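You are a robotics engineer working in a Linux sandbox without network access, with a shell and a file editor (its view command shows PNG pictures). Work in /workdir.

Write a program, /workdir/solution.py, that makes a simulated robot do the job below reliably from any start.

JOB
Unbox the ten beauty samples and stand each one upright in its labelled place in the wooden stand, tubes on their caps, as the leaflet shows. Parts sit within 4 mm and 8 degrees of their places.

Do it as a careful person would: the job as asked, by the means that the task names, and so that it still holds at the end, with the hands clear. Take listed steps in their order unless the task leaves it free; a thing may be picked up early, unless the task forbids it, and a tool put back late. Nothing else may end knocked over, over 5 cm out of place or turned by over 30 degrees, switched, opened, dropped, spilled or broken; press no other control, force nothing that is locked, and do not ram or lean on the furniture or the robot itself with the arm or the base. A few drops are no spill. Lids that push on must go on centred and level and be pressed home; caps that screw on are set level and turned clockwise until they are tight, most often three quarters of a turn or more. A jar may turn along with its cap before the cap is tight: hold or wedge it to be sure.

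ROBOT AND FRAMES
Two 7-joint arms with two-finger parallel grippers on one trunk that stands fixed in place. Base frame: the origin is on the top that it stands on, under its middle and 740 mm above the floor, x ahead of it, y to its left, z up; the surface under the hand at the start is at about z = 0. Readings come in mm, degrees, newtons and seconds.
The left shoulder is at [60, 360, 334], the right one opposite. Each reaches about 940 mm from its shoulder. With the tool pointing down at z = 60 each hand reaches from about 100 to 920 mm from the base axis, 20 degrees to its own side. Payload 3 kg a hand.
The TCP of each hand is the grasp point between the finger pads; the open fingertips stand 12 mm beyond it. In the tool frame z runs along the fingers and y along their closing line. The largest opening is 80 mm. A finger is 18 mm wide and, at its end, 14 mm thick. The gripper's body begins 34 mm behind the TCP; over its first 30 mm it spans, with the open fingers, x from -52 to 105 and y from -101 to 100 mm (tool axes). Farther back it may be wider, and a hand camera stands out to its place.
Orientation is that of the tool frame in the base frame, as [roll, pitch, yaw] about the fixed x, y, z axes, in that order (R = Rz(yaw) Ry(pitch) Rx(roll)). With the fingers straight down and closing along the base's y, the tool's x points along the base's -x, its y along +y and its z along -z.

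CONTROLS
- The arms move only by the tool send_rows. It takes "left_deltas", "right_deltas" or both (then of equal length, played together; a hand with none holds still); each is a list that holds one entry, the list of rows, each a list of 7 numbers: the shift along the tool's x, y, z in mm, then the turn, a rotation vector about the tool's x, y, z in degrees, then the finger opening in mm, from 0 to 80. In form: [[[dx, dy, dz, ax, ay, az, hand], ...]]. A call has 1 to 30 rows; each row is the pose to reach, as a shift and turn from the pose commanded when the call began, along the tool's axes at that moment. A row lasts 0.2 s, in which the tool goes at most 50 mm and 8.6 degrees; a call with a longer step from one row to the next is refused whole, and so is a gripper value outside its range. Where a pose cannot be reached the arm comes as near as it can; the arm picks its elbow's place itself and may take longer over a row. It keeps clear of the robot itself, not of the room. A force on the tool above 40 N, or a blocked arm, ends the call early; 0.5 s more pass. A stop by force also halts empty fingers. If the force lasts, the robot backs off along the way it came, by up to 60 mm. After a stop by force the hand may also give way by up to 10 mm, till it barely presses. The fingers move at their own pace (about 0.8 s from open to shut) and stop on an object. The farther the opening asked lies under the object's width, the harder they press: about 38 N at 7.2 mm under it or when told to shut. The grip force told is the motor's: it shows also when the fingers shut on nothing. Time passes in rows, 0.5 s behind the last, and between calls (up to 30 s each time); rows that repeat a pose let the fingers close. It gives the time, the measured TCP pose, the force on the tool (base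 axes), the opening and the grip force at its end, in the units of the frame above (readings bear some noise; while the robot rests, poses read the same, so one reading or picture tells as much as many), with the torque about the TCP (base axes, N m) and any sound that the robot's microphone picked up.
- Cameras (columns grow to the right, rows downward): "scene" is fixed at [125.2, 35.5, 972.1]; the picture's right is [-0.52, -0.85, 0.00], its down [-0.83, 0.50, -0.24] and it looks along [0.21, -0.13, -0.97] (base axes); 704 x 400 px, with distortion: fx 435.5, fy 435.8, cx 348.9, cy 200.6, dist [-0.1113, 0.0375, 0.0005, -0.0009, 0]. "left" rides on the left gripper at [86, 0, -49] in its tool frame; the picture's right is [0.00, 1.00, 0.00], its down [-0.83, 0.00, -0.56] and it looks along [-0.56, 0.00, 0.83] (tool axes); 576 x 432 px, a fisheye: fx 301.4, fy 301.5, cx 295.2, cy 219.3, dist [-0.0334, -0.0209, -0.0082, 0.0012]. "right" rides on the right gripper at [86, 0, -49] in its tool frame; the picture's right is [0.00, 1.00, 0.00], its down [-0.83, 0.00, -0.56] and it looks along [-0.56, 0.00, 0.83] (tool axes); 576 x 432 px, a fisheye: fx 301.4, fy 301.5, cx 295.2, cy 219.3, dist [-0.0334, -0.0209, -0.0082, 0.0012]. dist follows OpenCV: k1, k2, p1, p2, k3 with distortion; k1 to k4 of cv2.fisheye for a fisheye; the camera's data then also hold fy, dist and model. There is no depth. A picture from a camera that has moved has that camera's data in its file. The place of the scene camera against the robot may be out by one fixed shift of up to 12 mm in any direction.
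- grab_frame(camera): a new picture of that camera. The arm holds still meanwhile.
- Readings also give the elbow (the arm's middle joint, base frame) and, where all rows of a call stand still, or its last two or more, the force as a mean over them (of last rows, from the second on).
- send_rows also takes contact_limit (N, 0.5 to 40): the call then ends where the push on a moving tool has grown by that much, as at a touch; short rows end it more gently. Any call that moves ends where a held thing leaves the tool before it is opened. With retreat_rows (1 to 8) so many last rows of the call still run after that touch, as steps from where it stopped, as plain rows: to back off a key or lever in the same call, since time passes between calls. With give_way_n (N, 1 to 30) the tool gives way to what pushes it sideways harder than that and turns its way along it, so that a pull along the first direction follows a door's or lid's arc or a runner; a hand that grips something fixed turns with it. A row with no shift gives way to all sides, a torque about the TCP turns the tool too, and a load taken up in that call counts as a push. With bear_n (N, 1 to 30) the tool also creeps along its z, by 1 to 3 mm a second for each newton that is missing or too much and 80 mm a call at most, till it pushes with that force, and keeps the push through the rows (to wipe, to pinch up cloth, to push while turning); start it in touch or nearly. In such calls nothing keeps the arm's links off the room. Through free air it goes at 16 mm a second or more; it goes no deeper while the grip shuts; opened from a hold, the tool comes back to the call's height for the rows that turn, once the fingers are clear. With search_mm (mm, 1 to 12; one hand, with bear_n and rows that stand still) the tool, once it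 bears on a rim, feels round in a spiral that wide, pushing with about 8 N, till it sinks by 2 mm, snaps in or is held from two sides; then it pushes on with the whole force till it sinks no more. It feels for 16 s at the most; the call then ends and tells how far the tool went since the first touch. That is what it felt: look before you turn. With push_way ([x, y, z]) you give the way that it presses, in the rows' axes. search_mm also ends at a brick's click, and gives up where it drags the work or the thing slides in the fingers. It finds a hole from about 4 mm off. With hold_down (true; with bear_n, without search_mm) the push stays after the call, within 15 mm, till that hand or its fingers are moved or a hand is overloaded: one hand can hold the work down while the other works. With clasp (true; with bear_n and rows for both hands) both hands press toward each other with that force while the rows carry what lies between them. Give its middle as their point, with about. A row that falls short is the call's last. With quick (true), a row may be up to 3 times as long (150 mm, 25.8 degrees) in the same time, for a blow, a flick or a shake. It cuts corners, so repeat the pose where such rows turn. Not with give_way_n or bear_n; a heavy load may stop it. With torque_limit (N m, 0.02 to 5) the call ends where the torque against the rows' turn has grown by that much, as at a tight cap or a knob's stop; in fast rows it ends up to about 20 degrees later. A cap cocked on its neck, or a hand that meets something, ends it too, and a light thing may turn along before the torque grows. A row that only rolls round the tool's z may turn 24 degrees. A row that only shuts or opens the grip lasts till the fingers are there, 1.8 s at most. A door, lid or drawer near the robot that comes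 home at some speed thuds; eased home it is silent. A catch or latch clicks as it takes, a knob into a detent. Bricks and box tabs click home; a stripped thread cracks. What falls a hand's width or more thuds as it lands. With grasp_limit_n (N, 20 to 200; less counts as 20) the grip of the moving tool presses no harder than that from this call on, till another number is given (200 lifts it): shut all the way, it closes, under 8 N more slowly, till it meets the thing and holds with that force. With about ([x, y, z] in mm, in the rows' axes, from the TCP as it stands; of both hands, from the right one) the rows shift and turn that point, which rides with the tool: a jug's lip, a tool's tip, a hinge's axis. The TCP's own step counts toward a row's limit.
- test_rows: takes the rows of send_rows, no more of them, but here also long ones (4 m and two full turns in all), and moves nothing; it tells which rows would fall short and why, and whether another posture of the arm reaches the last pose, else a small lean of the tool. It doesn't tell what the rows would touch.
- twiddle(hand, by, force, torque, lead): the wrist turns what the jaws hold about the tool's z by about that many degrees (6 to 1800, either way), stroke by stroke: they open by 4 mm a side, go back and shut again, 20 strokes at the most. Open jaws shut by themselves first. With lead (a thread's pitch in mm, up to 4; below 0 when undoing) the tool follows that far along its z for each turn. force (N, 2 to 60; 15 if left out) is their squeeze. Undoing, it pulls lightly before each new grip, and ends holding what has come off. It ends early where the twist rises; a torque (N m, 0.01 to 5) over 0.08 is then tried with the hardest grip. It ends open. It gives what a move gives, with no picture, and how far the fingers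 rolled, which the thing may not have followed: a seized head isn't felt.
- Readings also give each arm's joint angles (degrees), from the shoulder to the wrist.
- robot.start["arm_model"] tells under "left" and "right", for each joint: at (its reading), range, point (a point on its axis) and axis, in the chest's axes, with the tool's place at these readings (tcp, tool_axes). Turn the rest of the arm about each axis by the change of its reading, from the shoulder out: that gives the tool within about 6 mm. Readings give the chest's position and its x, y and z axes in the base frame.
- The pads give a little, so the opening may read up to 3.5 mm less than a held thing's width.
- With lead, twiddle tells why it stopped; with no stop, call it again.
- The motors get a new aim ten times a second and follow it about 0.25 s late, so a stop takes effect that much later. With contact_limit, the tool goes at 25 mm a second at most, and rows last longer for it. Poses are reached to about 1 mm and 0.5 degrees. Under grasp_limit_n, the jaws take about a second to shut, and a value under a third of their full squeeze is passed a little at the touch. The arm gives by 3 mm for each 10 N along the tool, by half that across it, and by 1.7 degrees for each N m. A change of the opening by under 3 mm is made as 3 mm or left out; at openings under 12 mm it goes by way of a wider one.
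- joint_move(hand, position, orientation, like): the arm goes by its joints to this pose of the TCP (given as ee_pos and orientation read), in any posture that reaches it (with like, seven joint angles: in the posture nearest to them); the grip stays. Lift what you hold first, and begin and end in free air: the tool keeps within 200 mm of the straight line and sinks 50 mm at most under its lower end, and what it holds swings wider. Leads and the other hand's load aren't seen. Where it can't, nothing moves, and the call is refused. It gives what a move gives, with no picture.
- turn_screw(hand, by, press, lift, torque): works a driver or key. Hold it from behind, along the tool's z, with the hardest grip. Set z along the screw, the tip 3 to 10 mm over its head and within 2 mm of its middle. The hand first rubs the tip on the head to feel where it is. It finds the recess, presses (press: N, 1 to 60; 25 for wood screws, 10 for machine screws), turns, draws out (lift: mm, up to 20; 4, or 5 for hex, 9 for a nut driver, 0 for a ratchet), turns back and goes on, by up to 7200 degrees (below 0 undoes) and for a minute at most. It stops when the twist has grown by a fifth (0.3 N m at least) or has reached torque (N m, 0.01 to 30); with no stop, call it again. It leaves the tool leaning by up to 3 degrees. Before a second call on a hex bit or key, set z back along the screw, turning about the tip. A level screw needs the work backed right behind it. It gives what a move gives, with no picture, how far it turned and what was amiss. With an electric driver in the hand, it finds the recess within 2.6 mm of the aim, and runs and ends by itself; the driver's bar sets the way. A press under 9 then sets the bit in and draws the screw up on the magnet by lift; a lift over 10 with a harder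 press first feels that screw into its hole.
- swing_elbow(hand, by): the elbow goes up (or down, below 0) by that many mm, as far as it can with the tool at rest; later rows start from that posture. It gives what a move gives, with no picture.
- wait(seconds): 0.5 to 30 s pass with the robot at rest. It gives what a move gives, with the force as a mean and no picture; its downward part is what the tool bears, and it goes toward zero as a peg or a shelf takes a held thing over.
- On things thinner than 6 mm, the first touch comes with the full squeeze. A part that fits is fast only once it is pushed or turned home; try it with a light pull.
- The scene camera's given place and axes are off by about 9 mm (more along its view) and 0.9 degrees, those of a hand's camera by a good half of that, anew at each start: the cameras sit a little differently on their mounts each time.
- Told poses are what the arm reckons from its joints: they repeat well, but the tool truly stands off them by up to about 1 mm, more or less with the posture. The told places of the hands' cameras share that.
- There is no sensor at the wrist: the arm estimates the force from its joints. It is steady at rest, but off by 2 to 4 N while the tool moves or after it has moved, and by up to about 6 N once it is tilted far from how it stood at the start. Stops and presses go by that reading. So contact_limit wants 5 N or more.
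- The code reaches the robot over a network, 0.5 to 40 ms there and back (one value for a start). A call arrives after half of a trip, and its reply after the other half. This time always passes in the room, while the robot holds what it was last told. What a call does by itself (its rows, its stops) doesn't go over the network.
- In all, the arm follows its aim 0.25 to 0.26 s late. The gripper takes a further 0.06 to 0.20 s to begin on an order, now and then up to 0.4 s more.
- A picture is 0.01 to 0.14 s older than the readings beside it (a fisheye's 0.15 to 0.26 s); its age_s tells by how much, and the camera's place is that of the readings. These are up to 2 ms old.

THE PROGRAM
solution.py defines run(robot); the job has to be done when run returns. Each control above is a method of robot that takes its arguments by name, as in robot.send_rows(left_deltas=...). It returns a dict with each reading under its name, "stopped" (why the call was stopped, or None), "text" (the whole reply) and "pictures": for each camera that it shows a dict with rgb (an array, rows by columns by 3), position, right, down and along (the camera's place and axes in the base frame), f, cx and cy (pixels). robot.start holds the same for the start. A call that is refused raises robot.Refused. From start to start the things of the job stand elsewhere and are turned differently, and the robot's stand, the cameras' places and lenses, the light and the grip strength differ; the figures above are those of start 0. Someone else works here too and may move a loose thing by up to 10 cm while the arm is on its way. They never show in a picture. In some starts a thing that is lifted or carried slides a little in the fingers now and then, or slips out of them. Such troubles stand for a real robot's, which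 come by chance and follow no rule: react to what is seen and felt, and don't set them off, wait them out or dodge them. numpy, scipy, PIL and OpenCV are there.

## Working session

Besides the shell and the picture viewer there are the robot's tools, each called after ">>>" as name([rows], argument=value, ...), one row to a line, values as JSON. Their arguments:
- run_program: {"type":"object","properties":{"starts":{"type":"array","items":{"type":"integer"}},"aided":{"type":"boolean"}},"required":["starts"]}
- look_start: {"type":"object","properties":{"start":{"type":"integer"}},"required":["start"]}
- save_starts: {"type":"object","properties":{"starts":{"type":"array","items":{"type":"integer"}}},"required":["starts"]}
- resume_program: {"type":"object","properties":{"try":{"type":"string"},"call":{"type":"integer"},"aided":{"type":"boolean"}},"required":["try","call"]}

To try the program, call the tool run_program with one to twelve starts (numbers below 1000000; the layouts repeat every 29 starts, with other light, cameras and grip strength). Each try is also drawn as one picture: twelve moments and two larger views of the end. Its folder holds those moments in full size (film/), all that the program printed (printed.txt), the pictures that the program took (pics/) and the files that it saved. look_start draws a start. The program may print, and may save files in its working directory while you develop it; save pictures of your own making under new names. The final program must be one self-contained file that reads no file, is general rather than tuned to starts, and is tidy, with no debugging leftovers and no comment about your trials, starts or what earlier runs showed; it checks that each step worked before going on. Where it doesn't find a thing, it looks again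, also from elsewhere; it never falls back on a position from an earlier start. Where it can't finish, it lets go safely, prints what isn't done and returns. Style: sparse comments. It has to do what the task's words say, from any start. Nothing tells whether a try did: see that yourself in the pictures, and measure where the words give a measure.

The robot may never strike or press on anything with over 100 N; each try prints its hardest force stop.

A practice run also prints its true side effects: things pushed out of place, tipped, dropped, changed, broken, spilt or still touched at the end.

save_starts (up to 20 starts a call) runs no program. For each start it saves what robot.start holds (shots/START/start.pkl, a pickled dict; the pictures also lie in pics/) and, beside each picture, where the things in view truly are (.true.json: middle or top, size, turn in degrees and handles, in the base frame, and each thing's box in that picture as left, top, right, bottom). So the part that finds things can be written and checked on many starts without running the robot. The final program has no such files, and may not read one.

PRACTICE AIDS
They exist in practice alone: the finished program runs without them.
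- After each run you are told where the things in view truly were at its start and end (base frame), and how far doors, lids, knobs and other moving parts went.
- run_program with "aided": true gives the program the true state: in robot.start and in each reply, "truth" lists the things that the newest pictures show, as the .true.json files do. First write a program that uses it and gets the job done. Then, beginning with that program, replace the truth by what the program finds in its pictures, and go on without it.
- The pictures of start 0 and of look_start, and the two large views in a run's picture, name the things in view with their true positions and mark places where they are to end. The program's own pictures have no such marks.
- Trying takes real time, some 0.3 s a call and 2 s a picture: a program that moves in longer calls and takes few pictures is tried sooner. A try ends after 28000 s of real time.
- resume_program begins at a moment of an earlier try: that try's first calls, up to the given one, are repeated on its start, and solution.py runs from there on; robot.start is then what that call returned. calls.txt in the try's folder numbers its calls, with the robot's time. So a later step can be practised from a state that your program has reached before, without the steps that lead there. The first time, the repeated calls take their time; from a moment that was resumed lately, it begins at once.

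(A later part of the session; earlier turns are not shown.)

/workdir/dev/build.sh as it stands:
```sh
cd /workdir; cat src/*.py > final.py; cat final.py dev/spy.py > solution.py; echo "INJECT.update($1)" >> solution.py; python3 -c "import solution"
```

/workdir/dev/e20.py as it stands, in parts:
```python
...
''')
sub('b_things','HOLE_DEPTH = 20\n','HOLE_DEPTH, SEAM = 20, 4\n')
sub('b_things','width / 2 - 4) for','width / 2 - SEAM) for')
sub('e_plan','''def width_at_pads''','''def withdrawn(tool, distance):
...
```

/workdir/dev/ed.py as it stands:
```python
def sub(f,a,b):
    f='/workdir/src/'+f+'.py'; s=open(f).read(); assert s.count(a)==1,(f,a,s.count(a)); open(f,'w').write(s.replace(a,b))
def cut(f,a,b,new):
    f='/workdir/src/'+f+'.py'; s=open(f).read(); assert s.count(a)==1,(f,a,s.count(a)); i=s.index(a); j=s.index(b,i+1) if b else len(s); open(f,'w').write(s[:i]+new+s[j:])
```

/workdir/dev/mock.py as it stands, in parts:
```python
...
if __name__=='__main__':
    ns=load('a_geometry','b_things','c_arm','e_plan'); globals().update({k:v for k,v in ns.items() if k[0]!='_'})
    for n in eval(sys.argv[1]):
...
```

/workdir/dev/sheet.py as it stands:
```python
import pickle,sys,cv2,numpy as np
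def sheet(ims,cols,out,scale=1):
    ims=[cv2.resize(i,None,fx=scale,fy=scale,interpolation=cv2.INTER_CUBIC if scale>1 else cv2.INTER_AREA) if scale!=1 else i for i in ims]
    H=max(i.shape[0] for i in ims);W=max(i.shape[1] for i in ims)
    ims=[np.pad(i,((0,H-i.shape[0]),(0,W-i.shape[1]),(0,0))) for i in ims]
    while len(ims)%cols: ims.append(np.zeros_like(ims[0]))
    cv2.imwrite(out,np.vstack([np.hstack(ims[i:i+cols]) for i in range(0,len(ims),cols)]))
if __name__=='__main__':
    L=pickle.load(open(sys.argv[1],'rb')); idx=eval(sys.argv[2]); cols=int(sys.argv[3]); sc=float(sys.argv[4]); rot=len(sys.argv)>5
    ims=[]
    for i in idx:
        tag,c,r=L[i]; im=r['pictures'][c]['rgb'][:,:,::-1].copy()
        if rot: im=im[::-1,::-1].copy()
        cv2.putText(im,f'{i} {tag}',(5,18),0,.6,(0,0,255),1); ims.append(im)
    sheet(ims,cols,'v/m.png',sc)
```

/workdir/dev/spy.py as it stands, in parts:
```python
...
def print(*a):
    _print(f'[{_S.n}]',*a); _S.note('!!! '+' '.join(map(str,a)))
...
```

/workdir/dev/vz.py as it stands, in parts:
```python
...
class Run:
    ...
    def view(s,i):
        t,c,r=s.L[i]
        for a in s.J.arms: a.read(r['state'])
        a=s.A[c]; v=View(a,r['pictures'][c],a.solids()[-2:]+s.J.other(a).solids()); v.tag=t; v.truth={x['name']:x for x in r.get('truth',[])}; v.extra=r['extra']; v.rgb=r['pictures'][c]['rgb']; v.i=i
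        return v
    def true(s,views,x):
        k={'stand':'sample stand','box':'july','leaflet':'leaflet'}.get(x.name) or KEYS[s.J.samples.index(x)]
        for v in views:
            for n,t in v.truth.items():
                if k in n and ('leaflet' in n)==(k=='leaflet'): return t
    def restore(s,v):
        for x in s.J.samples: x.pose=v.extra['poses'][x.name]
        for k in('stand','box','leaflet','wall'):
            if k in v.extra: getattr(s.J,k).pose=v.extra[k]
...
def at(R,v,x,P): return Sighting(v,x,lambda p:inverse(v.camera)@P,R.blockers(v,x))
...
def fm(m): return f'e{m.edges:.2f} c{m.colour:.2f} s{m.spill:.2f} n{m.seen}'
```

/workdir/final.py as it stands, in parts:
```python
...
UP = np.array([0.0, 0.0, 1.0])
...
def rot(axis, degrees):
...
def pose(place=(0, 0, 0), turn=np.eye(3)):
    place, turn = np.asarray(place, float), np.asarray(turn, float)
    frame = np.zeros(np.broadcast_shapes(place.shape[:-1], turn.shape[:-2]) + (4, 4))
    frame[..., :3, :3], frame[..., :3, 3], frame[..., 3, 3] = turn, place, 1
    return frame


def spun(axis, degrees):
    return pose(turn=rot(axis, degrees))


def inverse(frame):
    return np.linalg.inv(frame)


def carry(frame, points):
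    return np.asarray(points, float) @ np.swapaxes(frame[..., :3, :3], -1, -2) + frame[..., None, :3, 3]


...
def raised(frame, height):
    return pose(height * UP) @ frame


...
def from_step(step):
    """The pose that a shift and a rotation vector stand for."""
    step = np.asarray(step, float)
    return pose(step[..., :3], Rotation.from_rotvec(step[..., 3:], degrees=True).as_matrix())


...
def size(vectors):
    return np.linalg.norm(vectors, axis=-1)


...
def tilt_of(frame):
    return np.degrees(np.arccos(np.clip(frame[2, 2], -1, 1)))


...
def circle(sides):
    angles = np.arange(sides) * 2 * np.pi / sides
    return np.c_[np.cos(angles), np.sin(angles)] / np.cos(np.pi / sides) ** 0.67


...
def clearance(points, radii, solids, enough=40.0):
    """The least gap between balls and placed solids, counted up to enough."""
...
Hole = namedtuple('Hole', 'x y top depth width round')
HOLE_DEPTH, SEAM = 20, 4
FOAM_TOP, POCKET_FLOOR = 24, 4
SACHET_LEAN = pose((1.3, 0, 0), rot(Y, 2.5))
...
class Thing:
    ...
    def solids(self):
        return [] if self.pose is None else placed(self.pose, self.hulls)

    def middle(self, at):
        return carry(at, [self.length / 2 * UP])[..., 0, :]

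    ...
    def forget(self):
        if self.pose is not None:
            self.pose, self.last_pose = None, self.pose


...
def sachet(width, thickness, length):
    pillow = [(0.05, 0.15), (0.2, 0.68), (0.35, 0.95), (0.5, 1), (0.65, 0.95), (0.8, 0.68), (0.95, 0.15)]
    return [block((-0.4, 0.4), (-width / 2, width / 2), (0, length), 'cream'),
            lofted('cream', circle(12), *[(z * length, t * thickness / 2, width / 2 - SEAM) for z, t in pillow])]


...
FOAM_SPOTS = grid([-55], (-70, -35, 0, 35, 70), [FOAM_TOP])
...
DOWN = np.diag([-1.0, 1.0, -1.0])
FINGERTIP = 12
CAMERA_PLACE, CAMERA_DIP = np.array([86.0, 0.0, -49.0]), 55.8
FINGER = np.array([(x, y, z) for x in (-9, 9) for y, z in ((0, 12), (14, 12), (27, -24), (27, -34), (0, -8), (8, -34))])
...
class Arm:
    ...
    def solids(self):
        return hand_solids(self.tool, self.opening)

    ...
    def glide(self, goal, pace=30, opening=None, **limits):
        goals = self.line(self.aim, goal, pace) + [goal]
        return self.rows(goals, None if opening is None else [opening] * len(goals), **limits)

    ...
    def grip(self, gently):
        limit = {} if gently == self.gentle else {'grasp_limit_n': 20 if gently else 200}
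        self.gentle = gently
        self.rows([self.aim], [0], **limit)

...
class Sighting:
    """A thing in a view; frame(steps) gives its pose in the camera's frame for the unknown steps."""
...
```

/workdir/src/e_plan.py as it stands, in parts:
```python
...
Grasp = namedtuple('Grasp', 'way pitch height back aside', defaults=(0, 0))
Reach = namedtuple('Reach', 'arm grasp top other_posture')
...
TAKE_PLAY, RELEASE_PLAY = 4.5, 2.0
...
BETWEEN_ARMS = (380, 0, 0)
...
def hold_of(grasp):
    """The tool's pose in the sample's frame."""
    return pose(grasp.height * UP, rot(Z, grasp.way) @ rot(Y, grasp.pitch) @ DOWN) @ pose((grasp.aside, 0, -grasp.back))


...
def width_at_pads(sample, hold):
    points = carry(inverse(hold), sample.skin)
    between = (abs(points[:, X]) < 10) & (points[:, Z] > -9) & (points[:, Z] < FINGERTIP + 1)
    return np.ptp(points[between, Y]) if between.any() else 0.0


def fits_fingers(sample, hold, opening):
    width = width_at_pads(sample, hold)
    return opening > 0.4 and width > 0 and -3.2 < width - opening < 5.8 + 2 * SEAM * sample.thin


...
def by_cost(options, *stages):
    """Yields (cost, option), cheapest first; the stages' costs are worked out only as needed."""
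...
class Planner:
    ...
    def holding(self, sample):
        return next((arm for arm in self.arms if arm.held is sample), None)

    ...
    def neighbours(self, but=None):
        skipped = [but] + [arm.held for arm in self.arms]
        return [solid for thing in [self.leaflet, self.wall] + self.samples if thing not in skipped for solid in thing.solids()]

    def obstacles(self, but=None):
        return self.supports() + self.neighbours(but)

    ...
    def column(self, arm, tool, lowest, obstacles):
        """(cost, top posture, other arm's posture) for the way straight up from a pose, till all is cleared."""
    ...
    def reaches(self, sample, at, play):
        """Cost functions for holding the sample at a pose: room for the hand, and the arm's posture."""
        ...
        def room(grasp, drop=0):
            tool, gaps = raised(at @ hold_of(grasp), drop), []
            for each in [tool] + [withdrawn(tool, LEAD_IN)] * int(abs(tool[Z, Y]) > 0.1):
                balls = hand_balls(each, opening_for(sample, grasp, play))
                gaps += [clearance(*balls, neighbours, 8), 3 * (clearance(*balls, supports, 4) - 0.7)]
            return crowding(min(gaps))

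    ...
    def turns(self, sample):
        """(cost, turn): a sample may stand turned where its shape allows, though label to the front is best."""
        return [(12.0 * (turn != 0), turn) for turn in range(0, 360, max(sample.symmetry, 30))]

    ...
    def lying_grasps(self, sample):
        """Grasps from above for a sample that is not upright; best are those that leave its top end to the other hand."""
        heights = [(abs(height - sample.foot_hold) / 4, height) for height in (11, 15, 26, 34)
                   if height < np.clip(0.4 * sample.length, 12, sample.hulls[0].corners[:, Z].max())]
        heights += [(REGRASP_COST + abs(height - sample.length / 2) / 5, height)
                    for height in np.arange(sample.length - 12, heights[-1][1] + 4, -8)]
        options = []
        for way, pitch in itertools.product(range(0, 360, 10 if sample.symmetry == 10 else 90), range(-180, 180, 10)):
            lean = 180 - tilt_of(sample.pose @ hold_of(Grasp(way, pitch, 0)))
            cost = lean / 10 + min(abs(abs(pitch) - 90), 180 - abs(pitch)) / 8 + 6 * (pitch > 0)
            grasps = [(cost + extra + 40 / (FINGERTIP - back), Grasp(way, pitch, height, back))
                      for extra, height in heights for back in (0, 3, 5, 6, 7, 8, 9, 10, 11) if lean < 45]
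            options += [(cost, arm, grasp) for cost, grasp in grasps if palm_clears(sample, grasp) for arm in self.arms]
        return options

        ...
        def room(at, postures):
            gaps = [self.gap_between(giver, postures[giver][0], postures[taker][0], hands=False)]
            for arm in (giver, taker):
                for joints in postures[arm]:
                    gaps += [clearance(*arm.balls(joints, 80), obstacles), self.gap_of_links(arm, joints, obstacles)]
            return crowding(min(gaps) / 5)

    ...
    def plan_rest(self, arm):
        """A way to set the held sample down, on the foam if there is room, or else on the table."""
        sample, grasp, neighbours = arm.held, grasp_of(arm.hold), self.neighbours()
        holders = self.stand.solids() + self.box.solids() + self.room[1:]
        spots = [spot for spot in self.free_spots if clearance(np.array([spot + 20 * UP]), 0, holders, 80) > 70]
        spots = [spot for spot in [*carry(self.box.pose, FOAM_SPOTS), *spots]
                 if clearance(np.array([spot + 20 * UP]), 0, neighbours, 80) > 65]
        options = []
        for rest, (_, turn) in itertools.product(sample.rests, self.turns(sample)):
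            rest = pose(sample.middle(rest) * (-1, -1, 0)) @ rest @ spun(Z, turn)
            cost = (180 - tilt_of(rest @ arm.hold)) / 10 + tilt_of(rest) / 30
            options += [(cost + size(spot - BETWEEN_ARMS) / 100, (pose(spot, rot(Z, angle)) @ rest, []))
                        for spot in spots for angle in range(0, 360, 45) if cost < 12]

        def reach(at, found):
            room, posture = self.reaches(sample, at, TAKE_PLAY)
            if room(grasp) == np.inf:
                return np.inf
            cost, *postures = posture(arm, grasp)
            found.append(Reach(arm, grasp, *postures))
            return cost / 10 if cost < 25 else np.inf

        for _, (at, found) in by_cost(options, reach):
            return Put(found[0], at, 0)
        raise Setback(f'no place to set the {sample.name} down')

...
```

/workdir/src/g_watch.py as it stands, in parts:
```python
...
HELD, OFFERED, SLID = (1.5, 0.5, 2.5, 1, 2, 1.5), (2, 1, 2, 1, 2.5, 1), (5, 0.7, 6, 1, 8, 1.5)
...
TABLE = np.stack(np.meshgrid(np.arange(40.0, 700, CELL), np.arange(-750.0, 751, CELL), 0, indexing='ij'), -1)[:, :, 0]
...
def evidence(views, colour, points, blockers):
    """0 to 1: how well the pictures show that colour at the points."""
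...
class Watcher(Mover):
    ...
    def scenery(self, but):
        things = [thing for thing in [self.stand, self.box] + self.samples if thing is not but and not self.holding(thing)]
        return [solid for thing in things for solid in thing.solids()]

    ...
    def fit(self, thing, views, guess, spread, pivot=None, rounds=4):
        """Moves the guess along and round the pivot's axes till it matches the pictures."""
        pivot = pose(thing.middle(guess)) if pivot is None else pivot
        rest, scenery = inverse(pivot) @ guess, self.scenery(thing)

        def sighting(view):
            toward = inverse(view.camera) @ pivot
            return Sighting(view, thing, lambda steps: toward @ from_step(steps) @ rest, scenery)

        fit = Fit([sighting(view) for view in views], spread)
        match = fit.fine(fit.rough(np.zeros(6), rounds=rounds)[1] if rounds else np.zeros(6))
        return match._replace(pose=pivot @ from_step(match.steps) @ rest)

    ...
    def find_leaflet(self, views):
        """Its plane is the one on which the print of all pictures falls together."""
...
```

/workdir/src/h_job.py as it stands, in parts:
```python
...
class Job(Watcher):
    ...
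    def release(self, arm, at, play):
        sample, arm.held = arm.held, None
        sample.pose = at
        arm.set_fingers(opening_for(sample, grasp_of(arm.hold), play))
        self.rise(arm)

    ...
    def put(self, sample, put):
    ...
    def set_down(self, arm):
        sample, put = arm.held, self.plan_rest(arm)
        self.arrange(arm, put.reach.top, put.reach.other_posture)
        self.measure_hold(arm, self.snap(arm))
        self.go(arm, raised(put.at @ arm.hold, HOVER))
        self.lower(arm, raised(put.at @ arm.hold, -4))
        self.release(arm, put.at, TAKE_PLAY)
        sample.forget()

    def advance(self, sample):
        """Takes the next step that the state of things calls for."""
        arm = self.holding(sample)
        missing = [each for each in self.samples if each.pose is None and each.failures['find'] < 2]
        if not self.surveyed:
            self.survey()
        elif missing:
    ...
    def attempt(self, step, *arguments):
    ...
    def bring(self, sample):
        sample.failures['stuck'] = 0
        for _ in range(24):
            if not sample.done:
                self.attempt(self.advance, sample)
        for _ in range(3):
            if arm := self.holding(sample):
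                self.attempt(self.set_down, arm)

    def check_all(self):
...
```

View /workdir/v/a.png

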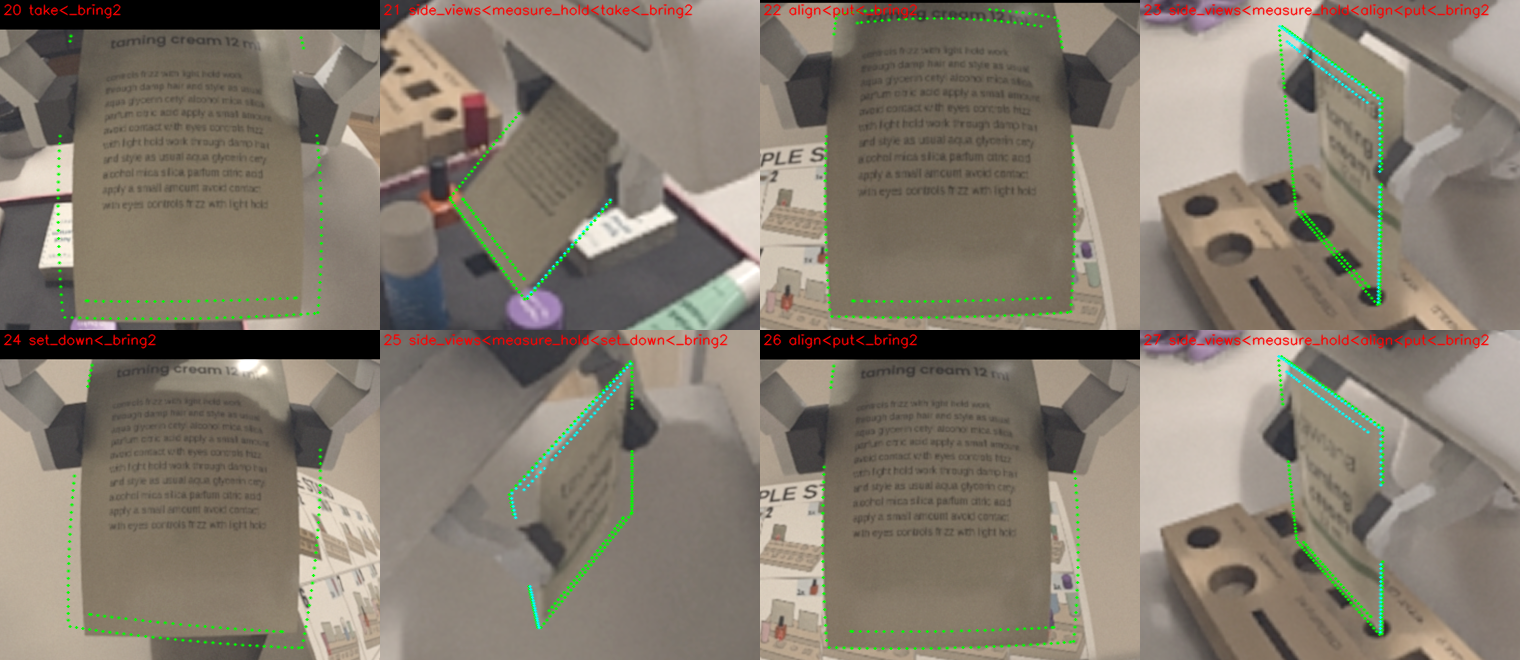

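```bash
cd /workdir; cat > dev/e23.py <<'E'
from ed import *
sub('g_watch','''        rest, scenery = inverse(pivot) @ guess, self.scenery(thing)

        def sighting(view):
            toward = inverse(view.camera) @ pivot
            return Sighting(view, thing, lambda steps: toward @ from_step(steps) @ rest, scenery)
''','''        rest, scenery, squash = inverse(pivot) @ guess, self.scenery(thing), np.eye(4)
        if (arm := self.holding(thing)) and by_edges(thing, arm.hold):
            squash[Y, Y] = (arm.opening + PAD_GIVE) / np.ptp(thing.corners[:, Y])

        def sighting(view):
            toward = inverse(view.camera) @ pivot
            return Sighting(view, thing, lambda steps: toward @ from_step(steps) @ rest @ squash, scenery)
''')
sub('e_plan','''def fits_fingers(sample, hold, opening):
    width = width_at_pads(sample, hold)
    return opening > 0.4 and width > 0 and -3.2 < width - opening < 5.8 + 2 * SEAM * sample.thin
''','''def by_edges(sample, hold):
    """Whether it is a sachet held across its width, which gives in the grip."""
    return sample.thin and abs(hold[Y, Y]) > 0.7


def fits_fingers(sample, hold, opening):
    width = width_at_pads(sample, hold)
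    return opening > 0.4 and width > 0 and -4.5 < width - opening - PAD_GIVE < 4.5 + 10 * by_edges(sample, hold)
''')
sub('c_arm','FINGERTIP = 12\n','FINGERTIP, PAD_GIVE = 12, 1.3\n')
sub('b_things','HOLE_DEPTH, SEAM = 20, 4\n','HOLE_DEPTH = 20\n')
sub('b_things','width / 2 - SEAM) for','width / 2 - 4) for')
cut('e_plan','''        options = []
        for rest, (_, turn) in itertools.product(sample.rests''','''        for _, (at, found) in by_cost(options, reach)''','''        options, restless = [], 3 * sample.failures['rest']
        for rest, (_, turn), drop in itertools.product(sample.rests[int(sample.thin):], self.turns(sample), (0, 7, 14)):
            rest = pose(sample.middle(rest) * (-1, -1, 0) + drop * UP) @ rest @ spun(Z, turn)
            cost = (180 - tilt_of(rest @ arm.hold)) / 10 + tilt_of(rest) / 30
            options += [(cost + drop / 2 + size(spot - BETWEEN_ARMS) / 100 + self.random.uniform(0, restless),
                         (pose(spot, rot(Z, angle)) @ rest, []))
                        for spot in spots for angle in range(0, 360, 45) if cost < 12]

        def reach(at, found):
            if self.reaches(sample, at, TAKE_PLAY)[0](grasp) == np.inf:
                return np.inf
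            cost, *postures = self.column(arm, at @ arm.hold, 0, self.obstacles())
            found.append(Reach(arm, grasp, *postures))
            return cost / 10 + max(0, cost - 20)

''')
sub('h_job','''        sample, put = arm.held, self.plan_rest(arm)
''','''        sample, put = arm.held, self.plan_rest(arm)
        sample.failures['rest'] += 1
''')
sub('h_job','''        self.release(arm, put.at, TAKE_PLAY)
        sample.forget()
''','''        self.release(arm, put.at, TAKE_PLAY)
        sample.forget()

    def let_go(self, arm):
        """Where there is no way to a good place: lowers the load till something bears it."""
        sample = arm.held
        arm.glide(raised(arm.aim, -carry(sample.pose, sample.corners)[:, Z].min()), pace=5, contact_limit=6)
        self.release(arm, None, TAKE_PLAY)
''')
sub('h_job','''        for _ in range(3):
            if arm := self.holding(sample):
                self.attempt(self.set_down, arm)
''','''        for step in [self.set_down] * 3 + [self.let_go]:
            if arm := self.holding(sample):
                self.attempt(step, arm)
''')
E
cd dev; ./py e23.py; cd ..; cat > dev/t40.py <<'E'
from vz import *
R=Run('023_start233'); J=R.J; x=J.samples[0]; a=J.arms[0]
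for i in (20,22,24,26):
    vs=[R.view(i+1),R.view(i)]; R.restore(vs[1]); T=R.true(vs[1:],x); a.held=x; a.hold=vs[1].extra['hold']
    for w in (vs[1:],vs):
        m=J.fit(x,w,x.pose,SLID,a.tool); print(i,len(w),fm(m),x.middle(m.pose)-T['centre'],tilt_of(m.pose).round(1),T['tilt'])
x.pose=m.pose; J.free_spots=[]
t=time.time(); p=J.plan_rest(a); print(p.at.round(1),time.time()-t)
E
dev/py dev/t40.py
```

```text
20 1 e0.80 c0.85 s0.14 n193 [ 0.15 -0.22 -0.94] 47.5 47
20 2 e0.79 c0.88 s0.10 n332 [ 0.17 -0.32 -0.88] 47.6 47
22 1 e0.59 c0.84 s0.44 n279 [ 3.43  0.37 -6.59] 8.7 3
22 2 e0.56 c0.85 s0.42 n569 [ 2.76  0.45 -6.86] 8.4 3
24 1 e0.70 c0.83 s0.57 n181 [ 0.43 -0.08 -0.42] 0.8 3
24 2 e0.70 c0.87 s0.48 n438 [ 0.29 -0.36 -0.  ] 2.7 3
26 1 e0.67 c0.85 s0.36 n190 [-4.99 -2.01 -4.19] 1.4 3
26 2 e0.63 c0.83 s0.31 n459 [-2.76 -4.74 -4.34] 2.0 3Traceback (most recent call last):
  File "/workdir/dev/t40.py", line 8, in <module>
    t=time.time(); p=J.plan_rest(a); print(p.at.round(1),time.time()-t)
                     ~~~~~~~~~~~^^^
  File "/workdir/src/e_plan.py", line 424, in plan_rest
    raise Setback(f'no place to set the {sample.name} down')
Setback: no place to set the large sachet down
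```

```bash
cd /workdir; cat > dev/t40.py <<'E'
from vz import *
ims=[]
for name in ['023_start233','021_start225','021_start228','021_start229','021_start221']:
    R=Run(name); J=R.J; views=[R.view(i) for i in range(12)]; R.restore(R.view(12)); J.find_leaflet(views)
    bare = cv2.erode(cv2.blur(evidence(views, 'white', TABLE, J.scenery(None)), (5, 5)), np.ones((15, 15)))
    J.free_spots = TABLE[::8, ::8][(bare > 0.4)[::8, ::8] & (TABLE[::8, ::8, X] > 230)]
    im=cv2.cvtColor((bare*255).clip(0,255).astype(np.uint8),cv2.COLOR_GRAY2BGR)
    holders = J.stand.solids() + J.box.solids() + J.room[1:]
    for s in J.free_spots:
        ok=clearance(np.array([s+20*UP]),0,holders,80)>70 and clearance(np.array([s+20*UP]),0,J.neighbours(),80)>65
        cv2.circle(im,(int((s[1]+750)/5),int((s[0]-40)/5)),1,(0,255,0) if ok else (0,0,255),-1)
    ims.append(im[::-1,::-1])
    for k,g in ((0,Grasp(180,-47,67)),(8,Grasp(-80,-60,19,6,3.5))):
      for a in J.arms:
        x=J.samples[k]; a.held,a.hold=x,hold_of(g); t=time.time()
        try: p=J.plan_rest(a); print(name[4:],k,a.name,x.middle(p.at).round(),round(tilt_of(p.at)),f'{time.time()-t:.1f}s',end=' | ')
        except Setback as e: print(e,end=' | ')
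        a.held=None
    print()
cv2.imwrite('v/a.png',np.hstack(ims))
E
dev/py dev/t40.py
```

```text
start233 0 right [320. 410.  18.] 90 1.5s | start233 0 left [520. 250.  18.] 90 1.0s | start233 8 right [520. 290.  17.] 90 1.2s | start233 8 left [520. 250.  17.] 90 1.0s | 
start225 0 right [520. 250.  18.] 90 1.2s | start225 0 left [520. 250.  18.] 90 1.2s | start225 8 right [480. 290.  17.] 90 1.2s | start225 8 left [520. 250.  17.] 90 1.1s | 
start228 0 right [520. 210.  18.] 90 1.2s | start228 0 left [400. 250.  18.] 90 1.1s | start228 8 right [360. 250.  17.] 90 1.4s | start228 8 left [400. 250.  17.] 90 1.3s | 
start229 0 right [ 480. -270.   18.] 90 2.0s | start229 0 left [ 480. -310.   18.] 90 2.2s | start229 8 right [ 480. -270.   17.] 90 2.2s | start229 8 left [ 520. -270.   17.] 90 2.0s | 
start221 0 right [ 520. -270.   18.] 90 2.8s | start221 0 left [ 560. -270.   18.] 90 2.7s | start221 8 right [ 520. -270.   17.] 90 2.1s | start221 8 left [ 520. -270.   17.] 90 2.2s | 
```

View /workdir/v/a.png

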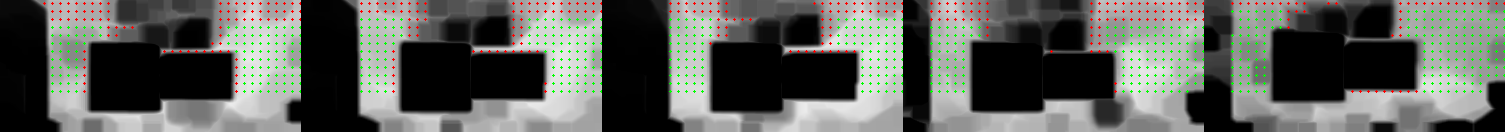

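```bash
cd /workdir; cat > dev/e24.py <<'E'
from ed import *
cut('e_plan','''        holders = self.stand.solids() + self.box.solids() + self.room[1:]
''','''        options, restless''','''        around = neighbours + self.stand.solids() + self.box.solids() + self.room[1:]
        spots = [(clearance(spot[None] + 20 * UP, 0, solids, 120), spot)
                 for places, solids in ((carry(self.box.pose, FOAM_SPOTS), neighbours), (self.free_spots, around)) for spot in places]
        spots = [(size(spot - BETWEEN_ARMS) / 100 - gap / 30, spot) for gap, spot in spots if gap > 65]
''')
sub('e_plan','''            options += [(cost + drop / 2 + size(spot - BETWEEN_ARMS) / 100 + self.random.uniform(0, restless),
                         (pose(spot, rot(Z, angle)) @ rest, []))
                        for spot in spots for angle''','''            options += [(cost + extra + drop / 2 + self.random.uniform(0, restless), (pose(spot, rot(Z, angle)) @ rest, []))
                        for extra, spot in spots for angle''')
E
cd dev; ./py e24.py; cd ..; dev/py dev/t40.py;  sh dev/build.sh "pick=4,lift=1,kick=3,h=(80,140),**{'from':list(range(2,10))}"
```

```text
start233 0 right [320. 410.  18.] 90 2.3s | start233 0 left [520. 370.  18.] 90 1.7s | start233 8 right [360. 410.  17.] 90 2.2s | start233 8 left [520. 370.  17.] 90 1.6s | 
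start225 0 right [400. 330.  18.] 90 2.4s | start225 0 left [560. 290.  18.] 90 2.1s | start225 8 right [520. 290.  17.] 90 2.1s | start225 8 left [560. 290.  17.] 90 1.4s | 
start228 0 right [360. 290.  18.] 90 1.6s | start228 0 left [400. 290.  18.] 90 1.8s | start228 8 right [400. 290.  17.] 90 1.9s | start228 8 left [360. 290.  17.] 90 2.0s | 
start229 0 right [ 520. -310.   18.] 90 2.0s | start229 0 left [ 520. -310.   18.] 90 2.5s | start229 8 right [ 520. -310.   17.] 90 1.3s | start229 8 left [ 520. -310.   17.] 90 1.4s | 
start221 0 right [ 560. -310.   18.] 90 2.8s | start221 0 left [ 560. -310.   18.] 90 2.5s | start221 8 right [ 560. -310.   17.] 90 1.6s | start221 8 left [ 520. -350.   17.] 90 2.0s | 
```

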